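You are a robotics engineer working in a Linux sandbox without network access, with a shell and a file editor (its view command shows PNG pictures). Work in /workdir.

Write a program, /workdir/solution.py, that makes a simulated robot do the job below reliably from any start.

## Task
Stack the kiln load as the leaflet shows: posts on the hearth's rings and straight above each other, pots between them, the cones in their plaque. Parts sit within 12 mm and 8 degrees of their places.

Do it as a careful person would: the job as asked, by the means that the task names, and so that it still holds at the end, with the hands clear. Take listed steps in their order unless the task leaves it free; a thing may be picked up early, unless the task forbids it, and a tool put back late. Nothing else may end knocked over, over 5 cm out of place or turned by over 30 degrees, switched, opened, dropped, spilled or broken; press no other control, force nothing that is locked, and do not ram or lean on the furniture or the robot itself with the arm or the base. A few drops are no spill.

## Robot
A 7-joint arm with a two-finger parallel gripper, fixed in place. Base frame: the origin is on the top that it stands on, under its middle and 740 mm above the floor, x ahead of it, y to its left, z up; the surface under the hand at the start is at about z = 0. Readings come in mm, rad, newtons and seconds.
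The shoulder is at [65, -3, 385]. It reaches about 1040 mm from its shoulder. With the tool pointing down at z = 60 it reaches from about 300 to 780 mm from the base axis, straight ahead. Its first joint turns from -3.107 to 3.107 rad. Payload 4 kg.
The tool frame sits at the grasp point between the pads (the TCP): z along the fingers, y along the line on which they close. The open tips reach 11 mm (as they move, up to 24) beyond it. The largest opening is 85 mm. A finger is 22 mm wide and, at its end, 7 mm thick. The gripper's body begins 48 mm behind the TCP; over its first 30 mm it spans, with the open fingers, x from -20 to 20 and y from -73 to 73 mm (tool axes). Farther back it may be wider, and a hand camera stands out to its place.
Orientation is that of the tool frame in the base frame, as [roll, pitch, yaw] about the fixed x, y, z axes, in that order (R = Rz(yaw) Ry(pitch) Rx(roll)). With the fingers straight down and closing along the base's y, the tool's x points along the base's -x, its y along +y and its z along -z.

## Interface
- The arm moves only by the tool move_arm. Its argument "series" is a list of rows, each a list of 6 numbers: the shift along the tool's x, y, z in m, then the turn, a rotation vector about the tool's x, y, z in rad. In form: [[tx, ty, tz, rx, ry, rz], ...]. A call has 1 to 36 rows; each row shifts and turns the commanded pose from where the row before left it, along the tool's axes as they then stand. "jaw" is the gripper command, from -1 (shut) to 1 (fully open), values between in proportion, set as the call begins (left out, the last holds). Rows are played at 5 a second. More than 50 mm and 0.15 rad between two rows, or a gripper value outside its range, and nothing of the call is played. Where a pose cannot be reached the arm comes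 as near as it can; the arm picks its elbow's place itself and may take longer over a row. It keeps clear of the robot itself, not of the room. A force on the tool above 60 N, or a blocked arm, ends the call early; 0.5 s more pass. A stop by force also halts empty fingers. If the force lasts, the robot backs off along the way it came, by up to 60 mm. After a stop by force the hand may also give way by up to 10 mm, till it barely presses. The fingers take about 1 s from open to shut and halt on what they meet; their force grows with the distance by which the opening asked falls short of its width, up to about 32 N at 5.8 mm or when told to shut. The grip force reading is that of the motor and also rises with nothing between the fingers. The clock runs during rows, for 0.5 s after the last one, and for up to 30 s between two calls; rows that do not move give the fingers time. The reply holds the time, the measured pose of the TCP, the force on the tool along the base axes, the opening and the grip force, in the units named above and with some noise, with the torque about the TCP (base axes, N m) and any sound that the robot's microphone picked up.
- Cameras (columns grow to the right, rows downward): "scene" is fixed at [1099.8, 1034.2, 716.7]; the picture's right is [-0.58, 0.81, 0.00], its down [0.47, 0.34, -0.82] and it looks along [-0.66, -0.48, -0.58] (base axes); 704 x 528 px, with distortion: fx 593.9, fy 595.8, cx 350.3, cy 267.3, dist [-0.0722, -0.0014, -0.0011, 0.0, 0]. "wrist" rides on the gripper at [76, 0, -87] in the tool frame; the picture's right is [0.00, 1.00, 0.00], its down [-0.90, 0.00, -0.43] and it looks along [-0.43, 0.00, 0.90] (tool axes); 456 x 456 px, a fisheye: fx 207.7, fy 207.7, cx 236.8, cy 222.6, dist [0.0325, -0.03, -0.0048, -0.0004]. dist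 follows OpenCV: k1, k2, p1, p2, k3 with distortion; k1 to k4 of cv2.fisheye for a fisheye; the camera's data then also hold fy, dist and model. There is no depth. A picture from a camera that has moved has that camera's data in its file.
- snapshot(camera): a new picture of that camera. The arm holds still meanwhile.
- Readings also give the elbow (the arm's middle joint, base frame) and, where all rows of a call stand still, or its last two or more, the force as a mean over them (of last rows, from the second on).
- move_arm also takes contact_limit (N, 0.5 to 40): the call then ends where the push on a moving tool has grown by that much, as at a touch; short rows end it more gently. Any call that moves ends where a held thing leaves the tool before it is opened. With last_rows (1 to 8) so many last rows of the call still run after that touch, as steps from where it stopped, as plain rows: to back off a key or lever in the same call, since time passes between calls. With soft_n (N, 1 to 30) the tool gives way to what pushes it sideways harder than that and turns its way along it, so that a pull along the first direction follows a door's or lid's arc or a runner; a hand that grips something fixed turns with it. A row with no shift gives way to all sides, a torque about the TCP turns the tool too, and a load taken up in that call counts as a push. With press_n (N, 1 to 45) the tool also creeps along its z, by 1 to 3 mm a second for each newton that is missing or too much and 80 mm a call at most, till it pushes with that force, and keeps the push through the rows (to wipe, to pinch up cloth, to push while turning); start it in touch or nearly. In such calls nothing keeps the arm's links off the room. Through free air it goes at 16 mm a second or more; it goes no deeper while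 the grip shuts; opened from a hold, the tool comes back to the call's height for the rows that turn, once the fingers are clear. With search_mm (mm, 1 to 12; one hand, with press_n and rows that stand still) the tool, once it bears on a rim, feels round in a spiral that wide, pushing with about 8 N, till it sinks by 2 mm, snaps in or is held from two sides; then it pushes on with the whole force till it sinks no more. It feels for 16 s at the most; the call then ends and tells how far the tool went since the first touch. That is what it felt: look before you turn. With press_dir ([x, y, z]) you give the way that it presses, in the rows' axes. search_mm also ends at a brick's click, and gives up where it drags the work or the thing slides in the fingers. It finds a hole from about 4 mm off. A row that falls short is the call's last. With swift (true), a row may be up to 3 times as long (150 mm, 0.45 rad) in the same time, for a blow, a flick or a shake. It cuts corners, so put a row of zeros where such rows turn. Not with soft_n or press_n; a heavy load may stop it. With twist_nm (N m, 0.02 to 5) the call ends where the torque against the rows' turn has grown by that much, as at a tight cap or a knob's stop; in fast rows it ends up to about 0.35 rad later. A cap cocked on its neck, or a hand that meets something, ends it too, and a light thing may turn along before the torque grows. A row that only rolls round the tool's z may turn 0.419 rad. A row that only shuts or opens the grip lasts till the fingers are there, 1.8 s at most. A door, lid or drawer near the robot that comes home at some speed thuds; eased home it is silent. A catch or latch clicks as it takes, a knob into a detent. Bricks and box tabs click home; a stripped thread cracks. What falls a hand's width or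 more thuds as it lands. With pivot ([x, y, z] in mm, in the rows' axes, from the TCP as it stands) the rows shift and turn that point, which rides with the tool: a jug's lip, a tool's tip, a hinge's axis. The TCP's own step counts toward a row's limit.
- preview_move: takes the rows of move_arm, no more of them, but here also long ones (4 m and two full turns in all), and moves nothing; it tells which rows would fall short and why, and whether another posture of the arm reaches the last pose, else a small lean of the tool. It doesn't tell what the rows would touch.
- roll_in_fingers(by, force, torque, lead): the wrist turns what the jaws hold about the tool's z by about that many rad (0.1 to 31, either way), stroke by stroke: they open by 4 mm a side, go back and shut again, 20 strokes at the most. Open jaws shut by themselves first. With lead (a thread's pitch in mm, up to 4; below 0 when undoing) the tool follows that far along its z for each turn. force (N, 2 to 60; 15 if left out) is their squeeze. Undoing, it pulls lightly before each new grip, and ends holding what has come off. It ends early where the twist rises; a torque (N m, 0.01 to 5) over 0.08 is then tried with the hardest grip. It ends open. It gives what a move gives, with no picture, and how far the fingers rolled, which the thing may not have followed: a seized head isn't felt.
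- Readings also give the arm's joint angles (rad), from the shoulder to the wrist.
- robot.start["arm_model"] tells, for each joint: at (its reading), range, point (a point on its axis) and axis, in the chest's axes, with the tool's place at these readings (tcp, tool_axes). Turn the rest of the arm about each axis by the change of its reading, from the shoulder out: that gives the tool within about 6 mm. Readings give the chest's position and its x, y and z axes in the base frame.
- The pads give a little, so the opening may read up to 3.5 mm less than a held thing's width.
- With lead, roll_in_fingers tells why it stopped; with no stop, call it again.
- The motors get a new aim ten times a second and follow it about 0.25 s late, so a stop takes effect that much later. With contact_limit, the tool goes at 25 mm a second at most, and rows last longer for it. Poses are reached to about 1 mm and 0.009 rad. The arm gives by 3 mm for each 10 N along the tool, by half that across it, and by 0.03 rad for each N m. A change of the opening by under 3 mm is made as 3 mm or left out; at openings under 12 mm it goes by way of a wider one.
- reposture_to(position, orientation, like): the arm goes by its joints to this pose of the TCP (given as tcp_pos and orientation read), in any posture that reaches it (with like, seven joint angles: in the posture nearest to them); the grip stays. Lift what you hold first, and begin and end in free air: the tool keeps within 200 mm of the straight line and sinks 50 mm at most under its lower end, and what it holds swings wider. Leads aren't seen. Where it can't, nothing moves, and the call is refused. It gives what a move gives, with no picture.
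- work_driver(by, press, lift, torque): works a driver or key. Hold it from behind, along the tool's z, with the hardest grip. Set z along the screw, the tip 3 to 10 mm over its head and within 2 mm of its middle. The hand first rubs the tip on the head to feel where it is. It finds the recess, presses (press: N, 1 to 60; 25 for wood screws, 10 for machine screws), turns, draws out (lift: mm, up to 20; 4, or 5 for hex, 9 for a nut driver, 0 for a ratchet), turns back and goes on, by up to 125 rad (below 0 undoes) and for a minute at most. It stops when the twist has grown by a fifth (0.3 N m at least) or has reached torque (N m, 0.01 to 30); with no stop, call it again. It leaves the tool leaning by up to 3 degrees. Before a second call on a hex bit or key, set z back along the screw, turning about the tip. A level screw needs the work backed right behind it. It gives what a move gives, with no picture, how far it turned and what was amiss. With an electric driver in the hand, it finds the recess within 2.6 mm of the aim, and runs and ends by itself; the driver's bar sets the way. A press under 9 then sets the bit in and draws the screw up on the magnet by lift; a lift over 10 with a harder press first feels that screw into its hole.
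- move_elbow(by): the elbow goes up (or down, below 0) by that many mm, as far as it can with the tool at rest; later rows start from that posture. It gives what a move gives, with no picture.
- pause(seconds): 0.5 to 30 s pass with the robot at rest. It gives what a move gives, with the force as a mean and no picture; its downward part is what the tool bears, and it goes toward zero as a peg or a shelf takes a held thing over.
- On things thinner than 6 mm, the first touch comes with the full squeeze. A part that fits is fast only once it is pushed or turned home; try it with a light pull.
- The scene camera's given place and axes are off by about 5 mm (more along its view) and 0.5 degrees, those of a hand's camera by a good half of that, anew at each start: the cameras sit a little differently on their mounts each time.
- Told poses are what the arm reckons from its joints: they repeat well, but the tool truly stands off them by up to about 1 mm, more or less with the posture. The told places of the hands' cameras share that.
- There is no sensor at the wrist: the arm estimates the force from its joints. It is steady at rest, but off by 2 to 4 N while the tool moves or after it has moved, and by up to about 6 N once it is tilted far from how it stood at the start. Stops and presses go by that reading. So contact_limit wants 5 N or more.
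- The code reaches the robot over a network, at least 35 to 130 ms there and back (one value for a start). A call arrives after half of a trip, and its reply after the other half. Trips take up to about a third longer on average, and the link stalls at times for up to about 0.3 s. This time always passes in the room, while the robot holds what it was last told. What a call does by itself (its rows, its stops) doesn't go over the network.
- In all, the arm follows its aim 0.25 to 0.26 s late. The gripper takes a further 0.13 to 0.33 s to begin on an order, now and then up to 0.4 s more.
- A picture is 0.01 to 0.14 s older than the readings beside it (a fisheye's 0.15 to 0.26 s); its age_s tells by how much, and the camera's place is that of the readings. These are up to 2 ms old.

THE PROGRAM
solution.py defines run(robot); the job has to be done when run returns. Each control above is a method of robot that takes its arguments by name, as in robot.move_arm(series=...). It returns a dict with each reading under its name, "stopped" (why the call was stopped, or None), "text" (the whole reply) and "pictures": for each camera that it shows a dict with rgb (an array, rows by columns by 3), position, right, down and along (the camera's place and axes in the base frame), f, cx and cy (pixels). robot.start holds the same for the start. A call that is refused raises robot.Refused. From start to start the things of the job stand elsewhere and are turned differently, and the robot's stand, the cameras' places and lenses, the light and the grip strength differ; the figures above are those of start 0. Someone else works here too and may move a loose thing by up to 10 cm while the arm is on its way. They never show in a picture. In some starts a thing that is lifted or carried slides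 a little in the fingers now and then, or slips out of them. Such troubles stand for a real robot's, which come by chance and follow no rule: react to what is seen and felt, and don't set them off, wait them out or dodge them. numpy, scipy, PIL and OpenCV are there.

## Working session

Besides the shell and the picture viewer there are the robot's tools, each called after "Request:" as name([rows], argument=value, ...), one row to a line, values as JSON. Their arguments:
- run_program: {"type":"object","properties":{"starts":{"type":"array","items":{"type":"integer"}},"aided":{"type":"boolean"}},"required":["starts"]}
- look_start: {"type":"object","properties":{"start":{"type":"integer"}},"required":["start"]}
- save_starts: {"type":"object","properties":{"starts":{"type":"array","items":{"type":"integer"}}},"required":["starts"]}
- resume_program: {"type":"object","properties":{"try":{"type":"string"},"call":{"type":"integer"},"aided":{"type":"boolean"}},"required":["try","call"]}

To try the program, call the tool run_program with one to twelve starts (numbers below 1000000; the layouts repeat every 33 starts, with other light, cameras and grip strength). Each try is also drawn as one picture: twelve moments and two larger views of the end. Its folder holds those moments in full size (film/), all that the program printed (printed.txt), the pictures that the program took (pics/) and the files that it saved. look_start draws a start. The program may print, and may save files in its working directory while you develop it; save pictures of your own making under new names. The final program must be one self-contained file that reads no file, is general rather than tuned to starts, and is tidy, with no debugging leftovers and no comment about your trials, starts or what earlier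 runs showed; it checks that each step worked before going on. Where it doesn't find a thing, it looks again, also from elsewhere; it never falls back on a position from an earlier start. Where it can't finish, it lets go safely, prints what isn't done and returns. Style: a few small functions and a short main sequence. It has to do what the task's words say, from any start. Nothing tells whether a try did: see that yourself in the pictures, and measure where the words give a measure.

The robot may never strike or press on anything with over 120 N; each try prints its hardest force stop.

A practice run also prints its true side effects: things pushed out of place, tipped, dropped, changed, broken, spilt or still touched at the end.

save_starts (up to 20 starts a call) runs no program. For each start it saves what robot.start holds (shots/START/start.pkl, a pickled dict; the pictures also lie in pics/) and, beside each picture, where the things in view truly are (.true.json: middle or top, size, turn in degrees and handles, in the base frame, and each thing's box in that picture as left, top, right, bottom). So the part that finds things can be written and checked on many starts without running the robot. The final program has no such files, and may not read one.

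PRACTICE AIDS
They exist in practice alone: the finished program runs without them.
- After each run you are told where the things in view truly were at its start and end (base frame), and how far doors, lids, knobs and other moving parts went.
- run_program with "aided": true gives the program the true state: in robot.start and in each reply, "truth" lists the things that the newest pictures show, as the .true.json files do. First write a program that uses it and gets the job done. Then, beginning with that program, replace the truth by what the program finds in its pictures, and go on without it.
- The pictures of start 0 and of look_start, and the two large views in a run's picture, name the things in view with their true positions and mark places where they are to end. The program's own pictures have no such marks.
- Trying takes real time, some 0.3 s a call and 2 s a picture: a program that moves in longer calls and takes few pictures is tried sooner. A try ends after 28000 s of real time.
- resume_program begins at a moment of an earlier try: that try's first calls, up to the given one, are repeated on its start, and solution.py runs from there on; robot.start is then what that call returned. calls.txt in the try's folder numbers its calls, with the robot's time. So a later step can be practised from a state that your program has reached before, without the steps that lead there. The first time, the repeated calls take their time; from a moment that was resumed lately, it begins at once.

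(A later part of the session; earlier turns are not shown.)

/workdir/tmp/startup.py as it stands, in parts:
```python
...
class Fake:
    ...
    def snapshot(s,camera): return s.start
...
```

Request:
run_program(starts=[2105,2106,2107,2108,2109,2110,2111,2112,2113,2114,2115,2116])

```text
start 2105: the program ran to its end; ended at 763 s after 413 calls; force stops 0; side effects: none; picture: runs/044_start2105/film.png
truly, at the start (base frame, mm): tall kiln post middle [585.0, 345.0, 42.0], turned 174.0 degrees; sake cup middle [663.0, 325.0, 35.0], turned -180.0 degrees; tall kiln post middle [592.0, 414.0, 42.0], turned -155.0 degrees; sake cup middle [663.0, 407.0, 35.0], turned -180.0 degrees; tall kiln post middle [598.0, 475.0, 42.0], turned -180.0 degrees; sake cup middle [663.0, 489.0, 35.0], turned -180.0 degrees; round kiln shelf middle [800.0, 380.0, 56.0], turned -180.0 degrees; short kiln post middle [301.0, 338.0, 32.0], turned -39.0 degrees; sauce dish middle [191.0, 286.0, 26.0], turned 140.0 degrees; short kiln post middle [302.0, 400.0, 32.0], turned 180.0 degrees; sauce dish middle [237.0, 407.0, 26.0], turned 180.0 degrees; short kiln post middle [302.0, 475.0, 32.0], turned 180.0 degrees; sauce dish middle [237.0, 489.0, 26.0], turned -180.0 degrees; round kiln shelf middle [100.0, 380.0, 56.0], turned -180.0 degrees; bud vase middle [836.0, 613.0, 43.0], turned -140.0 degrees; bud vase middle [670.0, 590.0, 43.0], turned -141.0 degrees
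truly, at the end (base frame, mm): tall kiln post middle [508.0, 434.0, 78.0], turned -171.0 degrees; sake cup middle [450.0, 453.0, 71.0], turned -172.0 degrees; sake cup middle [405.0, 377.0, 71.0], turned 126.0 degrees; tall kiln post middle [393.0, 434.0, 78.0], turned -165.0 degrees; sake cup middle [496.0, 375.0, 71.0], turned 180.0 degrees; round kiln shelf middle [449.0, 401.0, 112.0], turned -163.0 degrees; short kiln post middle [394.0, 436.0, 136.0], turned -69.0 degrees; sauce dish middle [496.0, 375.0, 130.0], turned 109.0 degrees; short kiln post middle [508.0, 436.0, 136.0], turned 168.0 degrees; sauce dish middle [405.0, 376.0, 130.0], turned 165.0 degrees; round kiln shelf middle [452.0, 402.0, 160.0], turned 21.0 degrees; bud vase middle [406.0, 375.0, 195.0], turned -67.0 degrees; bud vase middle [496.0, 374.0, 195.0], turned -141.0 degrees; cone plaque middle [449.0, 445.0, 172.0], turned 180.0 degrees; yellow witness cone middle [487.0, 444.0, 204.0], turned 60.0 degrees; orange witness cone middle [448.0, 449.0, 204.0], turned 180.0 degrees
The kiln load is stacked.

start 2106: the program ran to its end; ended at 802 s after 431 calls; force stops 0; side effects: none; picture: runs/044_start2106/film.png
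truly, at the start (base frame, mm): tall kiln post middle [548.0, 325.0, 42.0], turned -180.0 degrees; sake cup middle [613.0, 325.0, 35.0], turned 180.0 degrees; tall kiln post middle [548.0, 400.0, 42.0], turned -180.0 degrees; sake cup middle [613.0, 407.0, 35.0], turned -180.0 degrees; tall kiln post middle [548.0, 475.0, 42.0], turned -180.0 degrees; sake cup middle [613.0, 489.0, 35.0], turned -180.0 degrees; round kiln shelf middle [750.0, 380.0, 56.0], turned -180.0 degrees; short kiln post middle [252.0, 325.0, 32.0], turned 180.0 degrees; sauce dish middle [187.0, 325.0, 26.0], turned -180.0 degrees; short kiln post middle [252.0, 400.0, 32.0], turned 180.0 degrees; sauce dish middle [159.0, 460.0, 26.0], turned -59.0 degrees; short kiln post middle [252.0, 475.0, 32.0], turned -180.0 degrees; sauce dish middle [422.0, 575.0, 26.0], turned 147.0 degrees; round kiln shelf middle [50.0, 380.0, 56.0], turned -180.0 degrees; bud vase middle [535.0, 603.0, 43.0], turned 29.0 degrees; bud vase middle [723.0, 595.0, 43.0], turned -118.0 degrees
truly, at the end (base frame, mm): sake cup middle [353.0, 374.0, 71.0], turned -165.0 degrees; tall kiln post middle [342.0, 434.0, 78.0], turned -158.0 degrees; round kiln shelf middle [401.0, 399.0, 112.0], turned 102.0 degrees; short kiln post middle [342.0, 434.0, 136.0], turned 150.0 degrees; sauce dish middle [355.0, 372.0, 130.0], turned -105.0 degrees; round kiln shelf middle [400.0, 401.0, 160.0], turned 22.0 degrees; bud vase middle [445.0, 373.0, 195.0], turned 14.0 degrees; bud vase middle [353.0, 374.0, 195.0], turned -30.0 degrees; cone plaque middle [400.0, 443.0, 172.0], turned 180.0 degrees; yellow witness cone middle [434.0, 440.0, 204.0], turned -60.0 degrees; orange witness cone middle [399.0, 446.0, 204.0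], turned 180.0 degrees; purple witness cone middle [363.0, 446.0, 204.0], turned 180.0 degrees; kiln hearth middle [400.0, 400.0, 30.0], turned -180.0 degrees; kiln ware board middle [400.0, 450.0, 26.0], turned 180.0 degrees; kiln leaflet middle [372.0, 112.0, 133.0], turned -171.0 degrees
The kiln load is stacked.

start 2107: the program ran to its end; ended at 795 s after 431 calls; force stops 0; side effects: none; picture: runs/044_start2107/film.png
truly, at the start (base frame, mm): tall kiln post middle [598.0, 325.0, 42.0], turned -180.0 degrees; sake cup middle [669.0, 308.0, 35.0], turned 110.0 degrees; tall kiln post middle [598.0, 400.0, 42.0], turned -180.0 degrees; sake cup middle [663.0, 407.0, 35.0], turned -180.0 degrees; tall kiln post middle [598.0, 475.0, 42.0], turned -180.0 degrees; sake cup middle [663.0, 489.0, 35.0], turned -180.0 degrees; round kiln shelf middle [800.0, 380.0, 56.0], turned -180.0 degrees; short kiln post middle [302.0, 325.0, 32.0], turned 180.0 degrees; sauce dish middle [237.0, 325.0, 26.0], turned -180.0 degrees; short kiln post middle [302.0, 400.0, 32.0], turned 180.0 degrees; sauce dish middle [220.0, 417.0, 26.0], turned -111.0 degrees; short kiln post middle [285.0, 494.0, 32.0], turned -125.0 degrees; sauce dish middle [162.0, 598.0, 26.0], turned -177.0 degrees; round kiln shelf middle [100.0, 380.0, 56.0], turned -180.0 degrees; bud vase middle [435.0, 613.0, 43.0], turned 6.0 degrees; bud vase middle [662.0, 581.0, 43.0], turned 4.0 degrees
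truly, at the end (base frame, mm): tall kiln post middle [507.0, 434.0, 78.0], turned -165.0 degrees; sake cup middle [404.0, 374.0, 71.0], turned -113.0 degrees; tall kiln post middle [392.0, 434.0, 78.0], turned -180.0 degrees; round kiln shelf middle [450.0, 400.0, 112.0], turned 105.0 degrees; short kiln post middle [393.0, 435.0, 136.0], turned 150.0 degrees; sauce dish middle [404.0, 375.0, 130.0], turned 120.0 degrees; round kiln shelf middle [449.0, 403.0, 160.0], turned 24.0 degrees; bud vase middle [494.0, 373.0, 195.0], turned -9.0 degrees; bud vase middle [406.0, 374.0, 195.0], turned 49.0 degrees; cone plaque middle [450.0, 445.0, 172.0], turned 180.0 degrees; yellow witness cone middle [486.0, 449.0, 204.0], turned 180.0 degrees; orange witness cone middle [449.0, 449.0, 204.0], turned 179.0 degrees; purple witness cone middle [416.0, 445.0, 204.0], turned 60.0 degrees; kiln hearth middle [450.0, 400.0, 30.0], turned -180.0 degrees; kiln ware board middle [450.0, 450.0, 26.0], turned 180.0 degrees; kiln leaflet middle [402.0, 132.0, 133.0], turned -171.0 degrees
Looking again: the cup is not where it was.
The kiln load is stacked.

start 2108: the program ran to its end; ended at 788 s after 404 calls; force stops 0; side effects: none; picture: runs/044_start2108/film.png
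truly, at the start (base frame, mm): tall kiln post middle [598.0, 225.0, 42.0], turned -180.0 degrees; sake cup middle [663.0, 225.0, 35.0], turned 180.0 degrees; tall kiln post middle [598.0, 300.0, 42.0], turned -180.0 degrees; sake cup middle [662.0, 291.0, 35.0], turned -11.0 degrees; tall kiln post middle [598.0, 375.0, 42.0], turned -180.0 degrees; sake cup middle [663.0, 389.0, 35.0], turned -180.0 degrees; round kiln shelf middle [800.0, 280.0, 56.0], turned -180.0 degrees; short kiln post middle [302.0, 225.0, 32.0], turned 180.0 degrees; sauce dish middle [213.0, 203.0, 26.0], turned 156.0 degrees; short kiln post middle [302.0, 300.0, 32.0], turned 180.0 degrees; sauce dish middle [214.0, 309.0, 26.0], turned -22.0 degrees; short kiln post middle [302.0, 375.0, 32.0], turned -180.0 degrees; sauce dish middle [237.0, 389.0, 26.0], turned -180.0 degrees; round kiln shelf middle [100.0, 280.0, 56.0], turned -180.0 degrees; bud vase middle [838.0, 450.0, 43.0], turned 84.0 degrees; bud vase middle [696.0, 513.0, 43.0], turned 138.0 degrees
truly, at the end (base frame, mm): tall kiln post middle [508.0, 334.0, 78.0], turned -165.0 degrees; tall kiln post middle [393.0, 334.0, 78.0], turned -165.0 degrees; sake cup middle [404.0, 274.0, 71.0], turned -11.0 degrees; round kiln shelf middle [448.0, 301.0, 112.0], turned -159.0 degrees; short kiln post middle [393.0, 334.0, 136.0], turned 165.0 degrees; sauce dish middle [405.0, 274.0, 130.0], turned -81.0 degrees; round kiln shelf middle [450.0, 304.0, 160.0], turned 24.0 degrees; bud vase middle [404.0, 274.0, 195.0], turned 160.0 degrees; bud vase middle [494.0, 274.0, 195.0], turned 154.0 degrees; cone plaque middle [450.0, 343.0, 172.0], turned 0.0 degrees; yellow witness cone middle [488.0, 341.0, 204.0], turned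 60.0 degrees; orange witness cone middle [449.0, 346.0, 204.0], turned -180.0 degrees; purple witness cone middle [413.0, 346.0, 204.0], turned -180.0 degrees; kiln hearth middle [450.0, 300.0, 30.0], turned -180.0 degrees; kiln ware board middle [450.0, 350.0, 26.0], turned -180.0 degrees; kiln leaflet middle [479.0, 38.0, 133.0], turned -175.0 degrees
The kiln load is stacked.

start 2109: the program ran to its end; ended at 767 s after 412 calls; force stops 0; side effects: none; picture: runs/044_start2109/film.png
truly, at the start (base frame, mm): tall kiln post middle [598.0, 325.0, 42.0], turned 180.0 degrees; sake cup middle [663.0, 325.0, 35.0], turned 180.0 degrees; tall kiln post middle [598.0, 400.0, 42.0], turned 180.0 degrees; sake cup middle [663.0, 407.0, 35.0], turned 180.0 degrees; tall kiln post middle [598.0, 475.0, 42.0], turned 180.0 degrees; sake cup middle [663.0, 489.0, 35.0], turned 180.0 degrees; round kiln shelf middle [800.0, 380.0, 56.0], turned 180.0 degrees; short kiln post middle [302.0, 325.0, 32.0], turned 180.0 degrees; sauce dish middle [185.0, 274.0, 21.0], turned -10.0 degrees; short kiln post middle [302.0, 400.0, 32.0], turned 180.0 degrees; sauce dish middle [237.0, 407.0, 26.0], turned 180.0 degrees; short kiln post middle [287.0, 493.0, 32.0], turned 71.0 degrees; sauce dish middle [393.0, 600.0, 26.0], turned 109.0 degrees; round kiln shelf middle [100.0, 380.0, 56.0], turned 180.0 degrees; bud vase middle [751.0, 597.0, 43.0], turned 89.0 degrees; bud vase middle [825.0, 540.0, 43.0], turned 180.0 degrees
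truly, at the end (base frame, mm): sake cup middle [404.0, 375.0, 71.0], turned 120.0 degrees; tall kiln post middle [392.0, 434.0, 78.0], turned -180.0 degrees; round kiln shelf middle [450.0, 401.0, 112.0], turned -159.0 degrees; short kiln post middle [392.0, 436.0, 136.0], turned 165.0 degrees; sauce dish middle [405.0, 375.0, 130.0], turned 95.0 degrees; round kiln shelf middle [449.0, 401.0, 160.0], turned 20.0 degrees; bud vase middle [494.0, 375.0, 195.0], turned 148.0 degrees; bud vase middle [404.0, 376.0, 195.0], turned -90.0 degrees; cone plaque middle [451.0, 444.0, 172.0], turned 180.0 degrees; yellow witness cone middle [488.0, 447.0, 204.0], turned -180.0 degrees; orange witness cone middle [452.0, 448.0, 204.0], turned 180.0 degrees; purple witness cone middle [416.0, 448.0, 204.0], turned -180.0 degrees; kiln hearth middle [450.0, 400.0, 30.0], turned -180.0 degrees; kiln ware board middle [450.0, 450.0, 26.0], turned -180.0 degrees; kiln leaflet middle [501.0, 157.0, 133.0], turned 176.0 degrees
The kiln load is stacked.

start 2110: the program ran to its end; ended at 750 s after 408 calls; force stops 0; side effects: none; picture: runs/044_start2110/film.png
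truly, at the start (base frame, mm): tall kiln post middle [548.0, 275.0, 42.0], turned -180.0 degrees; sake cup middle [673.0, 200.0, 23.0], turned -89.0 degrees; tall kiln post middle [548.0, 350.0, 42.0], turned -180.0 degrees; sake cup middle [613.0, 357.0, 35.0], turned -180.0 degrees; tall kiln post middle [542.0, 407.0, 42.0], turned 81.0 degrees; sake cup middle [613.0, 439.0, 35.0], turned -180.0 degrees; round kiln shelf middle [750.0, 330.0, 56.0], turned -180.0 degrees; short kiln post middle [252.0, 275.0, 32.0], turned 180.0 degrees; sauce dish middle [187.0, 275.0, 26.0], turned -180.0 degrees; short kiln post middle [252.0, 350.0, 32.0], turned 180.0 degrees; sauce dish middle [397.0, 525.0, 26.0], turned -104.0 degrees; short kiln post middle [252.0, 425.0, 32.0], turned -180.0 degrees; sauce dish middle [181.0, 348.0, 26.0], turned 141.0 degrees; round kiln shelf middle [50.0, 330.0, 56.0], turned -180.0 degrees; bud vase middle [757.0, 547.0, 43.0], turned 117.0 degrees; bud vase middle [629.0, 508.0, 43.0], turned 168.0 degrees
truly, at the end (base frame, mm): sake cup middle [356.0, 326.0, 71.0], turned -60.0 degrees; tall kiln post middle [343.0, 384.0, 78.0], turned -165.0 degrees; round kiln shelf middle [401.0, 353.0, 112.0], turned -162.0 degrees; short kiln post middle [343.0, 385.0, 136.0], turned 165.0 degrees; sauce dish middle [353.0, 327.0, 130.0], turned 67.0 degrees; round kiln shelf middle [402.0, 354.0, 160.0], turned 5.0 degrees; bud vase middle [355.0, 325.0, 195.0], turned -152.0 degrees; bud vase middle [445.0, 324.0, 195.0], turned 153.0 degrees; cone plaque middle [400.0, 396.0, 172.0], turned 180.0 degrees; yellow witness cone middle [436.0, 400.0, 204.0], turned -180.0 degrees; orange witness cone middle [400.0, 400.0, 204.0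], turned -180.0 degrees; purple witness cone middle [364.0, 400.0, 204.0], turned -180.0 degrees; kiln hearth middle [400.0, 350.0, 30.0], turned -180.0 degrees; kiln ware board middle [400.0, 400.0, 26.0], turned -180.0 degrees; kiln leaflet middle [389.0, 58.0, 133.0], turned 170.0 degrees
The kiln load is stacked.

start 2111: the program ran to its end; ended at 878 s after 463 calls; force stops 0; side effects: none; picture: runs/044_start2111/film.png
truly, at the start (base frame, mm): tall kiln post middle [598.0, 225.0, 42.0], turned -180.0 degrees; sake cup middle [663.0, 225.0, 35.0], turned -180.0 degrees; tall kiln post middle [598.0, 300.0, 42.0], turned -180.0 degrees; sake cup middle [654.0, 291.0, 35.0], turned 75.0 degrees; tall kiln post middle [598.0, 375.0, 42.0], turned -180.0 degrees; sake cup middle [663.0, 389.0, 35.0], turned -180.0 degrees; round kiln shelf middle [800.0, 280.0, 56.0], turned -180.0 degrees; short kiln post middle [302.0, 225.0, 32.0], turned -180.0 degrees; sauce dish middle [237.0, 225.0, 26.0], turned -180.0 degrees; short kiln post middle [302.0, 300.0, 32.0], turned 180.0 degrees; sauce dish middle [219.0, 334.0, 26.0], turned 89.0 degrees; short kiln post middle [302.0, 375.0, 32.0], turned -180.0 degrees; sauce dish middle [404.0, 528.0, 20.0], turned 28.0 degrees; round kiln shelf middle [100.0, 280.0, 56.0], turned -180.0 degrees; bud vase middle [542.0, 497.0, 43.0], turned 54.0 degrees; bud vase middle [825.0, 440.0, 43.0], turned -180.0 degrees
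truly, at the end (base frame, mm): tall kiln post middle [507.0, 334.0, 78.0], turned -165.0 degrees; sake cup middle [450.0, 353.0, 71.0], turned -150.0 degrees; tall kiln post middle [393.0, 335.0, 78.0], turned -165.0 degrees; sake cup middle [405.0, 276.0, 71.0], turned 143.0 degrees; sake cup middle [495.0, 274.0, 71.0], turned 150.0 degrees; round kiln shelf middle [449.0, 302.0, 112.0], turned -147.0 degrees; short kiln post middle [392.0, 333.0, 136.0], turned 163.0 degrees; sauce dish middle [495.0, 274.0, 130.0], turned -180.0 degrees; short kiln post middle [507.0, 334.0, 136.0], turned 150.0 degrees; sauce dish middle [403.0, 275.0, 130.0], turned 66.0 degrees; round kiln shelf middle [448.0, 304.0, 160.0], turned 17.0 degrees; bud vase middle [494.0, 273.0, 195.0], turned 38.0 degrees; bud vase middle [404.0, 276.0, 195.0], turned -105.0 degrees; cone plaque middle [452.0, 343.0, 172.0], turned 180.0 degrees; yellow witness cone middle [488.0, 346.0, 204.0], turned 180.0 degrees; orange witness cone middle [451.0, 345.0, 204.0], turned 180.0 degrees
Looking again: the cup is not where it was.
Looking again: stopped in row 5: the held thing left the tool; the commanded pose is now the measured one.
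The kiln load is stacked.

start 2112: the program ran to its end; ended at 1212 s after 567 calls; force stops 0; side effects: kiln vase broken; picture: runs/044_start2112/film.png
truly, at the start (base frame, mm): tall kiln post middle [598.0, 325.0, 42.0], turned -180.0 degrees; sake cup middle [745.0, 252.0, 23.0], turned -97.0 degrees; tall kiln post middle [598.0, 400.0, 42.0], turned -180.0 degrees; sake cup middle [668.0, 368.0, 35.0], turned -172.0 degrees; tall kiln post middle [598.0, 475.0, 42.0], turned -180.0 degrees; sake cup middle [663.0, 489.0, 35.0], turned -180.0 degrees; round kiln shelf middle [800.0, 380.0, 56.0], turned -180.0 degrees; short kiln post middle [302.0, 325.0, 32.0], turned 180.0 degrees; sauce dish middle [208.0, 313.0, 26.0], turned -96.0 degrees; short kiln post middle [302.0, 400.0, 32.0], turned 180.0 degrees; sauce dish middle [210.0, 486.0, 26.0], turned -26.0 degrees; short kiln post middle [302.0, 475.0, 32.0], turned -180.0 degrees; sauce dish middle [82.0, 601.0, 26.0], turned 149.0 degrees; round kiln shelf middle [100.0, 380.0, 56.0], turned -180.0 degrees; bud vase middle [706.0, 574.0, 43.0], turned -104.0 degrees; bud vase middle [610.0, 591.0, 43.0], turned 169.0 degrees
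truly, at the end (base frame, mm): tall kiln post middle [450.0, 335.0, 78.0], turned -172.0 degrees; sake cup middle [495.0, 376.0, 71.0], turned -82.0 degrees; tall kiln post middle [508.0, 435.0, 78.0], turned -164.0 degrees; round kiln shelf middle [449.0, 400.0, 112.0], turned -163.0 degrees; short kiln post middle [508.0, 436.0, 136.0], turned 155.0 degrees; round kiln shelf middle [448.0, 405.0, 160.0], turned 18.0 degrees; bud vase middle [494.0, 373.0, 195.0], turned -89.0 degrees; bud vase middle [16582.0, 8616.0, -60720.0], turned -12.0 degrees; cone plaque middle [290.0, 576.0, 20.0], turned 77.0 degrees; yellow witness cone middle [65.0, 543.0, 42.0], turned -180.0 degrees; orange witness cone middle [186.0, 554.0, 42.0], turned -157.0 degrees; purple witness cone middle [120.0, 543.0, 42.0], turned -180.0 degrees; kiln leaflet middle [486.0, 161.0, 133.0], turned 180.0 degrees; kiln hearth middle [450.0, 400.0, 30.0], turned -180.0 degrees; kiln ware board middle [450.0, 450.0, 26.0], turned -180.0 degrees; orange t-shirt middle [1032.0, 236.0, 32.0], its own corners (two of the hem, then the upper outer ends) [[1111.0, 241.0, 1.0], [1039.0, 231.0, 1.0], [982.0, 334.0, 1.0], [1087.0, 159.0, 1.0]], the middle of its top edge [948.0, 258.0, 5.0], 21% lying open
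Looking again: the short post is not where it was.
Looking again: the held thing left the tool; the commanded pose is now the measured one.
Looking again: no vase was found that can be brought to its place.
Looking again: no vase was found that can be brought to its place.
Looking again: no vase was found that can be brought to its place.
Looking again: no vase was found that can be brought to its place.
Looking again: the vase is not where it was.
Not in place: vase, plaque, yellow cone, orange cone, purple cone.

start 2113: the program ran to its end; ended at 772 s after 410 calls; force stops 0; side effects: none; picture: runs/044_start2113/film.png
truly, at the start (base frame, mm): tall kiln post middle [594.0, 312.0, 42.0], turned 73.0 degrees; sake cup middle [661.0, 310.0, 35.0], turned -93.0 degrees; tall kiln post middle [598.0, 400.0, 42.0], turned -180.0 degrees; sake cup middle [663.0, 407.0, 35.0], turned -180.0 degrees; tall kiln post middle [598.0, 475.0, 42.0], turned -180.0 degrees; sake cup middle [663.0, 489.0, 35.0], turned -180.0 degrees; round kiln shelf middle [800.0, 380.0, 56.0], turned -180.0 degrees; short kiln post middle [302.0, 325.0, 32.0], turned 180.0 degrees; sauce dish middle [208.0, 320.0, 26.0], turned -154.0 degrees; short kiln post middle [302.0, 400.0, 32.0], turned 180.0 degrees; sauce dish middle [127.0, 626.0, 21.0], turned -171.0 degrees; short kiln post middle [285.0, 462.0, 32.0], turned -149.0 degrees; sauce dish middle [415.0, 595.0, 26.0], turned 0.0 degrees; round kiln shelf middle [100.0, 380.0, 56.0], turned -180.0 degrees; bud vase middle [643.0, 583.0, 43.0], turned 62.0 degrees; bud vase middle [718.0, 603.0, 43.0], turned -32.0 degrees
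truly, at the end (base frame, mm): sake cup middle [451.0, 453.0, 71.0], turned -92.0 degrees; sake cup middle [405.0, 376.0, 71.0], turned 113.0 degrees; tall kiln post middle [394.0, 433.0, 78.0], turned -179.0 degrees; round kiln shelf middle [455.0, 398.0, 112.0], turned 100.0 degrees; short kiln post middle [395.0, 435.0, 136.0], turned 150.0 degrees; sauce dish middle [406.0, 376.0, 130.0], turned -157.0 degrees; round kiln shelf middle [454.0, 400.0, 160.0], turned 20.0 degrees; bud vase middle [497.0, 376.0, 195.0], turned 45.0 degrees; bud vase middle [408.0, 375.0, 195.0], turned 28.0 degrees; cone plaque middle [452.0, 445.0, 172.0], turned 180.0 degrees; yellow witness cone middle [489.0, 449.0, 204.0], turned 180.0 degrees; orange witness cone middle [452.0, 448.0, 204.0], turned 179.0 degrees; purple witness cone middle [414.0, 445.0, 204.0], turned -60.0 degrees; kiln hearth middle [450.0, 400.0, 30.0], turned -180.0 degrees; kiln ware board middle [450.0, 450.0, 26.0], turned 180.0 degrees; kiln leaflet middle [433.0, 136.0, 133.0], turned -171.0 degrees
The kiln load is stacked.

start 2114: the program ran to its end; ended at 830 s after 433 calls; force stops 0; side effects: none; picture: runs/044_start2114/film.png
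truly, at the start (base frame, mm): tall kiln post middle [598.0, 325.0, 42.0], turned -180.0 degrees; sake cup middle [663.0, 325.0, 35.0], turned 180.0 degrees; tall kiln post middle [593.0, 420.0, 42.0], turned -91.0 degrees; sake cup middle [663.0, 407.0, 35.0], turned -180.0 degrees; tall kiln post middle [598.0, 475.0, 42.0], turned -180.0 degrees; sake cup middle [663.0, 489.0, 35.0], turned -180.0 degrees; round kiln shelf middle [800.0, 380.0, 56.0], turned -180.0 degrees; short kiln post middle [302.0, 325.0, 32.0], turned 180.0 degrees; sauce dish middle [183.0, 274.0, 21.0], turned -105.0 degrees; short kiln post middle [302.0, 400.0, 32.0], turned 180.0 degrees; sauce dish middle [417.0, 589.0, 26.0], turned -157.0 degrees; short kiln post middle [302.0, 475.0, 32.0], turned -180.0 degrees; sauce dish middle [132.0, 628.0, 20.0], turned 109.0 degrees; round kiln shelf middle [100.0, 380.0, 56.0], turned -180.0 degrees; bud vase middle [514.0, 570.0, 43.0], turned -67.0 degrees; bud vase middle [665.0, 572.0, 43.0], turned -116.0 degrees
truly, at the end (base frame, mm): sake cup middle [450.0, 454.0, 71.0], turned -165.0 degrees; tall kiln post middle [507.0, 435.0, 78.0], turned -91.0 degrees; sake cup middle [404.0, 375.0, 71.0], turned 120.0 degrees; tall kiln post middle [392.0, 435.0, 78.0], turned -165.0 degrees; sake cup middle [495.0, 376.0, 71.0], turned -180.0 degrees; round kiln shelf middle [447.0, 402.0, 112.0], turned -162.0 degrees; short kiln post middle [392.0, 435.0, 136.0], turned 150.0 degrees; sauce dish middle [493.0, 377.0, 130.0], turned 149.0 degrees; short kiln post middle [507.0, 435.0, 136.0], turned 165.0 degrees; sauce dish middle [450.0, 454.0, 130.0], turned -161.0 degrees; sauce dish middle [403.0, 375.0, 130.0], turned 109.0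 degrees; round kiln shelf middle [448.0, 401.0, 160.0], turned 24.0 degrees; bud vase middle [494.0, 374.0, 195.0], turned -81.0 degrees; bud vase middle [404.0, 374.0, 195.0], turned -86.0 degrees; cone plaque middle [450.0, 445.0, 172.0], turned 180.0 degrees; yellow witness cone middle [484.0, 449.0, 204.0], turned 180.0 degrees
Looking again: the dish is not where it was.
The kiln load is stacked.

start 2115: the program ran to its end; ended at 781 s after 408 calls; force stops 0; side effects: none; picture: runs/044_start2115/film.png
truly, at the start (base frame, mm): tall kiln post middle [498.0, 325.0, 42.0], turned -180.0 degrees; sake cup middle [563.0, 325.0, 35.0], turned 180.0 degrees; tall kiln post middle [498.0, 400.0, 42.0], turned -180.0 degrees; sake cup middle [567.0, 468.0, 35.0], turned -13.0 degrees; tall kiln post middle [498.0, 475.0, 42.0], turned -180.0 degrees; sake cup middle [628.0, 250.0, 23.0], turned 175.0 degrees; round kiln shelf middle [700.0, 380.0, 56.0], turned -180.0 degrees; short kiln post middle [202.0, 325.0, 32.0], turned 180.0 degrees; sauce dish middle [111.0, 326.0, 26.0], turned 93.0 degrees; short kiln post middle [202.0, 400.0, 32.0], turned 180.0 degrees; sauce dish middle [137.0, 407.0, 26.0], turned -180.0 degrees; short kiln post middle [202.0, 475.0, 32.0], turned -180.0 degrees; sauce dish middle [282.0, 590.0, 26.0], turned -83.0 degrees; round kiln shelf middle [0.0, 380.0, 56.0], turned -180.0 degrees; bud vase middle [569.0, 600.0, 43.0], turned -134.0 degrees; bud vase middle [725.0, 561.0, 43.0], turned -36.0 degrees
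truly, at the end (base frame, mm): tall kiln post middle [293.0, 435.0, 78.0], turned -165.0 degrees; sake cup middle [305.0, 374.0, 71.0], turned -154.0 degrees; round kiln shelf middle [351.0, 399.0, 112.0], turned 95.0 degrees; short kiln post middle [292.0, 434.0, 136.0], turned 150.0 degrees; sauce dish middle [305.0, 374.0, 130.0], turned 150.0 degrees; round kiln shelf middle [349.0, 401.0, 160.0], turned 5.0 degrees; bud vase middle [395.0, 374.0, 195.0], turned -133.0 degrees; bud vase middle [304.0, 376.0, 195.0], turned 54.0 degrees; cone plaque middle [351.0, 445.0, 172.0], turned -180.0 degrees; yellow witness cone middle [383.0, 444.0, 204.0], turned -60.0 degrees; orange witness cone middle [350.0, 448.0, 204.0], turned -180.0 degrees; purple witness cone middle [315.0, 448.0, 204.0], turned -180.0 degrees; kiln hearth middle [350.0, 400.0, 30.0], turned -180.0 degrees; kiln ware board middle [350.0, 450.0, 26.0], turned 180.0 degrees; kiln leaflet middle [345.0, 126.0, 133.0], turned 172.0 degrees
The kiln load is stacked.

start 2116: the program ran to its end; ended at 787 s after 431 calls; force stops 0; side effects: none; picture: runs/044_start2116/film.png
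truly, at the start (base frame, mm): tall kiln post middle [591.0, 242.0, 42.0], turned 73.0 degrees; sake cup middle [663.0, 225.0, 35.0], turned -180.0 degrees; tall kiln post middle [608.0, 289.0, 42.0], turned 164.0 degrees; sake cup middle [663.0, 307.0, 35.0], turned -180.0 degrees; tall kiln post middle [604.0, 366.0, 42.0], turned -178.0 degrees; sake cup middle [663.0, 389.0, 35.0], turned -180.0 degrees; round kiln shelf middle [800.0, 280.0, 56.0], turned -180.0 degrees; short kiln post middle [302.0, 225.0, 32.0], turned 180.0 degrees; sauce dish middle [228.0, 194.0, 26.0], turned 81.0 degrees; short kiln post middle [302.0, 300.0, 32.0], turned 180.0 degrees; sauce dish middle [237.0, 307.0, 26.0], turned -180.0 degrees; short kiln post middle [302.0, 375.0, 32.0], turned -180.0 degrees; sauce dish middle [378.0, 487.0, 26.0], turned 94.0 degrees; round kiln shelf middle [100.0, 280.0, 56.0], turned -180.0 degrees; bud vase middle [635.0, 497.0, 43.0], turned 140.0 degrees; bud vase middle [806.0, 423.0, 43.0], turned -52.0 degrees
truly, at the end (base frame, mm): sake cup middle [404.0, 274.0, 71.0], turned -158.0 degrees; tall kiln post middle [393.0, 334.0, 78.0], turned -178.0 degrees; round kiln shelf middle [448.0, 302.0, 112.0], turned -160.0 degrees; short kiln post middle [393.0, 334.0, 136.0], turned 165.0 degrees; sauce dish middle [406.0, 274.0, 130.0], turned 120.0 degrees; round kiln shelf middle [449.0, 306.0, 160.0], turned 24.0 degrees; bud vase middle [495.0, 274.0, 195.0], turned 125.0 degrees; bud vase middle [405.0, 273.0, 195.0], turned 38.0 degrees; cone plaque middle [450.0, 343.0, 172.0], turned 180.0 degrees; yellow witness cone middle [486.0, 346.0, 204.0], turned 180.0 degrees; orange witness cone middle [449.0, 345.0, 204.0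], turned -180.0 degrees; purple witness cone middle [415.0, 346.0, 204.0], turned -180.0 degrees; kiln hearth middle [450.0, 300.0, 30.0], turned -180.0 degrees; kiln ware board middle [450.0, 350.0, 26.0], turned -180.0 degrees; kiln leaflet middle [495.0, 37.0, 133.0], turned -173.0 degrees
Looking again: stopped in row 5: the held thing left the tool; the commanded pose is now the measured one.
The kiln load is stacked.
```

```bash
cd /workdir && cd runs/044_start2112 && wc -l calls.txt && grep -n -i -E 'left the tool|stopped|crash|thud' calls.txt | cut -c1-250 | head; sed -n '330,400p' calls.txt | cut -c1-170; ls pics | tail -60 | tr '\n' ' '
```

```text
567 calls.txt
330 656.2 s move_arm
331 656.3 s snapshot
332 658.8 s reposture_to
333 661.0 s reposture_to
334 663.0 s move_arm
335 663.1 s snapshot
336 664.5 s move_arm
337 666.1 s move_arm
338 666.2 s snapshot
339 669.0 s move_arm
340 670.5 s move_arm
341 673.0 s move_arm
342 674.5 s move_arm
343 676.1 s reposture_to
344 678.4 s move_arm
345 679.9 s reposture_to
346 681.9 s reposture_to
347 684.3 s move_arm
348 684.4 s snapshot
349 687.2 s reposture_to
350 690.1 s reposture_to
351 691.3 s move_arm
352 691.4 s snapshot
353 694.7 s reposture_to
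354 697.8 s reposture_to
355 699.0 s move_arm
356 699.1 s snapshot
357 700.8 s reposture_to
358 702.6 s reposture_to
359 703.8 s move_arm
360 703.9 s snapshot
361 722.0 s move_arm
362 724.6 s move_arm
363 726.4 s reposture_to
364 728.2 s reposture_to
365 729.9 s reposture_to
366 731.1 s move_arm
367 731.3 s snapshot
368 735.0 s reposture_to
369 738.6 s reposture_to
370 739.8 s move_arm
371 739.9 s snapshot
372 743.2 s reposture_to
373 746.5 s reposture_to
374 747.8 s move_arm
375 747.9 s snapshot
376 750.1 s reposture_to
377 751.6 s reposture_to
378 752.8 s move_arm
379 752.9 s snapshot
380 777.9 s reposture_to
381 779.6 s reposture_to
382 781.6 s move_arm
383 781.7 s snapshot
384 783.0 s move_arm
385 784.6 s move_arm
386 784.8 s snapshot
387 787.9 s move_arm
388 789.3 s move_arm
389 791.6 s move_arm
390 793.1 s move_arm
391 795.4 s reposture_to
392 797.2 s reposture_to
393 798.6 s move_arm
394 803.8 s move_arm
395 805.0 s move_arm
396 807.4 s move_arm
397 807.5 s snapshot
398 809.1 s reposture_to
399 810.9 s reposture_to
400 812.9 s move_arm
490_wrist.json 490_wrist.png 495_wrist.json 495_wrist.png 499_wrist.json 499_wrist.png 506_wrist.json 506_wrist.png 510_wrist.json 510_wrist.png 514_wrist.json 514_wrist.png 519_wrist.json 519_wrist.png 524_wrist.json 524_wrist.png 528_wrist.json 528_wrist.png 532_wrist.json 532_wrist.png 537_wrist.json 537_wrist.png 544_wrist.json 544_wrist.png 548_wrist.json 548_wrist.png 552_wrist.json 552_wrist.png 556_wrist.json 556_wrist.png 562_wrist.json 562_wrist.png 566_wrist.json 566_wrist.png 570_wrist.json 570_wrist.png 574_wrist.json 574_wrist.png 578_wrist.json 578_wrist.png 580_wrist.json 580_wrist.png 583_wrist.json 583_wrist.png 590_wrist.json 590_wrist.png 594_wrist.json 594_wrist.png 598_wrist.json 598_wrist.png 602_wrist.json 602_wrist.png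 609_wrist.json 609_wrist.png 613_wrist.json 613_wrist.png 618_wrist.json 618_wrist.png 622_wrist.json 622_wrist.png 
```

View /workdir/runs/044_start2112/film.png

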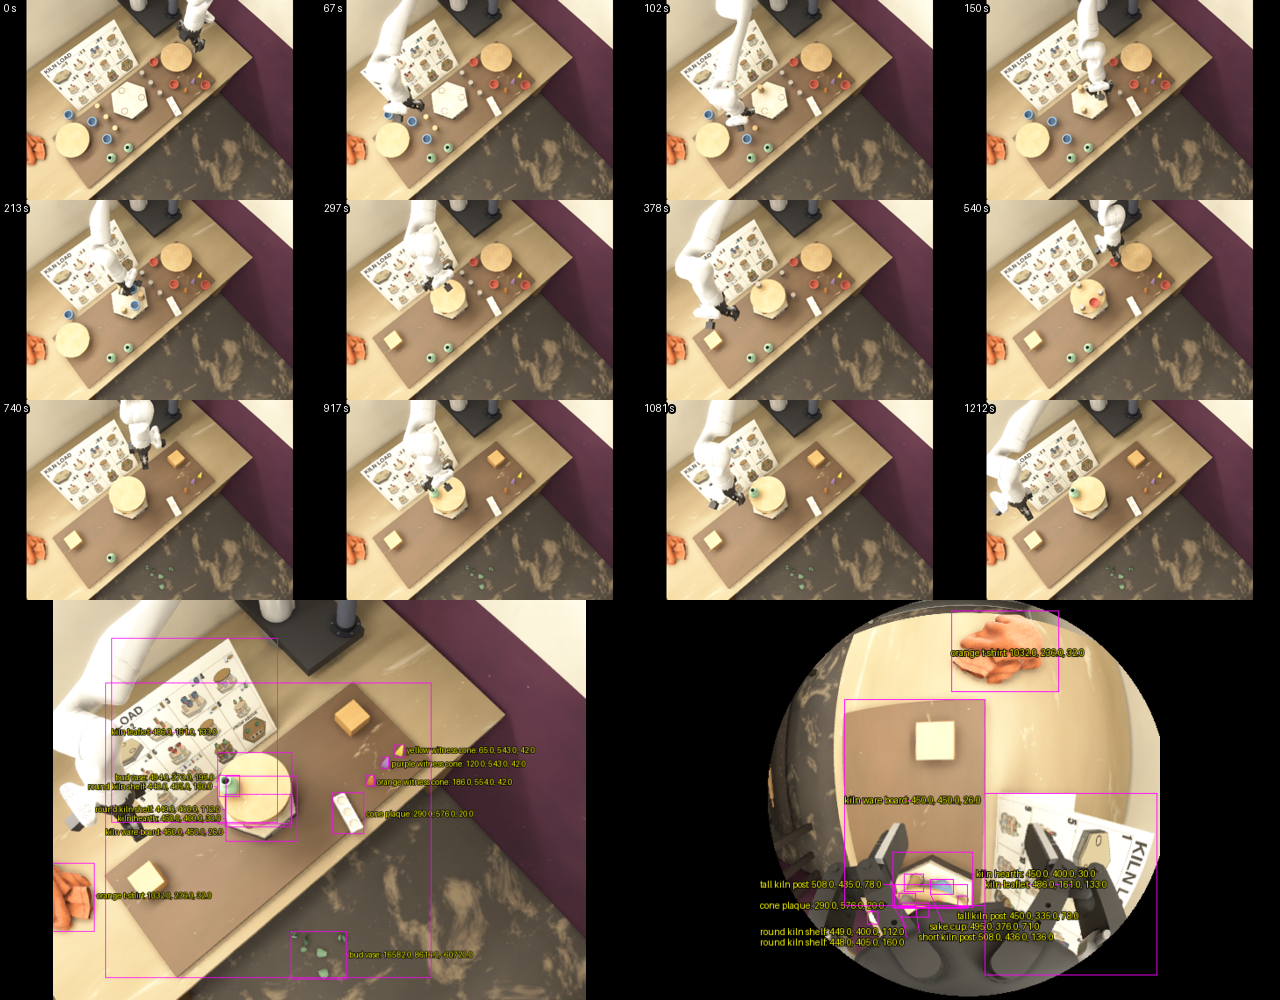

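```bash
cd /workdir && cat > solution.py <<'EOF'
def run(robot):
    print(robot.start["text"])
    for i in range(14):
        r = robot.snapshot(camera="scene") if i % 2 == 0 else robot.pause(seconds=0.5)
        print(r.get("clock"), [(t["centre"], t["tilt"]) for t in r.get("truth", []) if "vase" in t["name"]], "crash" in r["text"])
EOF
```

```text
(no output)
```

Request:
resume_program(try="044_start2112", call=343, aided=true)

```text
start 2112: the program ran to its end; ended at 685 s after 14 calls; force stops 0; side effects: kiln vase broken; picture: runs/045_start2112/film.png
truly, at the start (base frame, mm): tall kiln post middle [598.0, 325.0, 42.0], turned -180.0 degrees; sake cup middle [745.0, 252.0, 23.0], turned -97.0 degrees; tall kiln post middle [598.0, 400.0, 42.0], turned -180.0 degrees; sake cup middle [668.0, 368.0, 35.0], turned -172.0 degrees; tall kiln post middle [598.0, 475.0, 42.0], turned -180.0 degrees; sake cup middle [663.0, 489.0, 35.0], turned -180.0 degrees; round kiln shelf middle [800.0, 380.0, 56.0], turned -180.0 degrees; short kiln post middle [302.0, 325.0, 32.0], turned 180.0 degrees; sauce dish middle [208.0, 313.0, 26.0], turned -96.0 degrees; short kiln post middle [302.0, 400.0, 32.0], turned 180.0 degrees; sauce dish middle [210.0, 486.0, 26.0], turned -26.0 degrees; short kiln post middle [302.0, 475.0, 32.0], turned -180.0 degrees; sauce dish middle [82.0, 601.0, 26.0], turned 149.0 degrees; round kiln shelf middle [100.0, 380.0, 56.0], turned -180.0 degrees; bud vase middle [706.0, 574.0, 43.0], turned -104.0 degrees; bud vase middle [610.0, 591.0, 43.0], turned 169.0 degrees
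truly, at the end (base frame, mm): tall kiln post middle [508.0, 435.0, 78.0], turned -164.0 degrees; round kiln shelf middle [449.0, 400.0, 112.0], turned -163.0 degrees; round kiln shelf middle [448.0, 405.0, 160.0], turned 18.0 degrees; bud vase middle [706.0, 574.0, 43.0], turned -104.0 degrees; bud vase middle [16582.0, 8616.0, -60720.0], turned -12.0 degrees; cone plaque middle [290.0, 576.0, 20.0], turned 77.0 degrees; yellow witness cone middle [65.0, 543.0, 42.0], turned -180.0 degrees; orange witness cone middle [186.0, 554.0, 42.0], turned -157.0 degrees; purple witness cone middle [120.0, 543.0, 42.0], turned -180.0 degrees; kiln hearth middle [450.0, 400.0, 30.0], turned -180.0 degrees; kiln ware board middle [450.0, 450.0, 26.0], turned -180.0 degrees; kiln leaflet middle [486.0, 161.0, 133.0], turned 180.0 degrees
clock: 676.1
tcp_pos: [569.3, 467.1, 245.2]
orientation: [3.135, -0.533, 1.217]
ft_force: [0.2, -0.5, 2.1]
moment: [-0.01, -0.2, 0.14]
gripper_width: 0.0
grip_force: 18.6
joint angles: [0.613, 0.771, -0.002, 1.388, -0.525, 0.592, 0.983]
elbow: [303.0, 164.0, 686.1]
chest position: [-0.1, -0.1, 384.6]
chest axes: [[1.0, 0.0, 0.0001], [0.0, 1.0, 0.0001], [-0.0001, -0.0001, 1.0]]
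heard: thud
stopped: the held thing left the tool; the commanded pose is now the measured one
None [([706.0, 574.0, 43.0], 0), ([571.0, 605.0, 34.0], 83)] False
677.4 [([706.0, 574.0, 43.0], 0), ([16582.0, 8616.0, -60720.0], 50)] True
None [([706.0, 574.0, 43.0], 0), ([16582.0, 8616.0, -60720.0], 50)] False
678.6 [([706.0, 574.0, 43.0], 0), ([16582.0, 8616.0, -60720.0], 50)] False
None [([706.0, 574.0, 43.0], 0), ([16582.0, 8616.0, -60720.0], 50)] False
679.9 [([706.0, 574.0, 43.0], 0), ([16582.0, 8616.0, -60720.0], 50)] False
None [([706.0, 574.0, 43.0], 0), ([16582.0, 8616.0, -60720.0], 50)] False
681.1 [([706.0, 574.0, 43.0], 0), ([16582.0, 8616.0, -60720.0], 50)] False
None [([706.0, 574.0, 43.0], 0), ([16582.0, 8616.0, -60720.0], 50)] False
682.3 [([706.0, 574.0, 43.0], 0), ([16582.0, 8616.0, -60720.0], 50)] False
None [([706.0, 574.0, 43.0], 0), ([16582.0, 8616.0, -60720.0], 50)] False
683.6 [([706.0, 574.0, 43.0], 0), ([16582.0, 8616.0, -60720.0], 50)] False
None [([706.0, 574.0, 43.0], 0), ([16582.0, 8616.0, -60720.0], 50)] False
684.8 [([706.0, 574.0, 43.0], 0), ([16582.0, 8616.0, -60720.0], 50)] False
```

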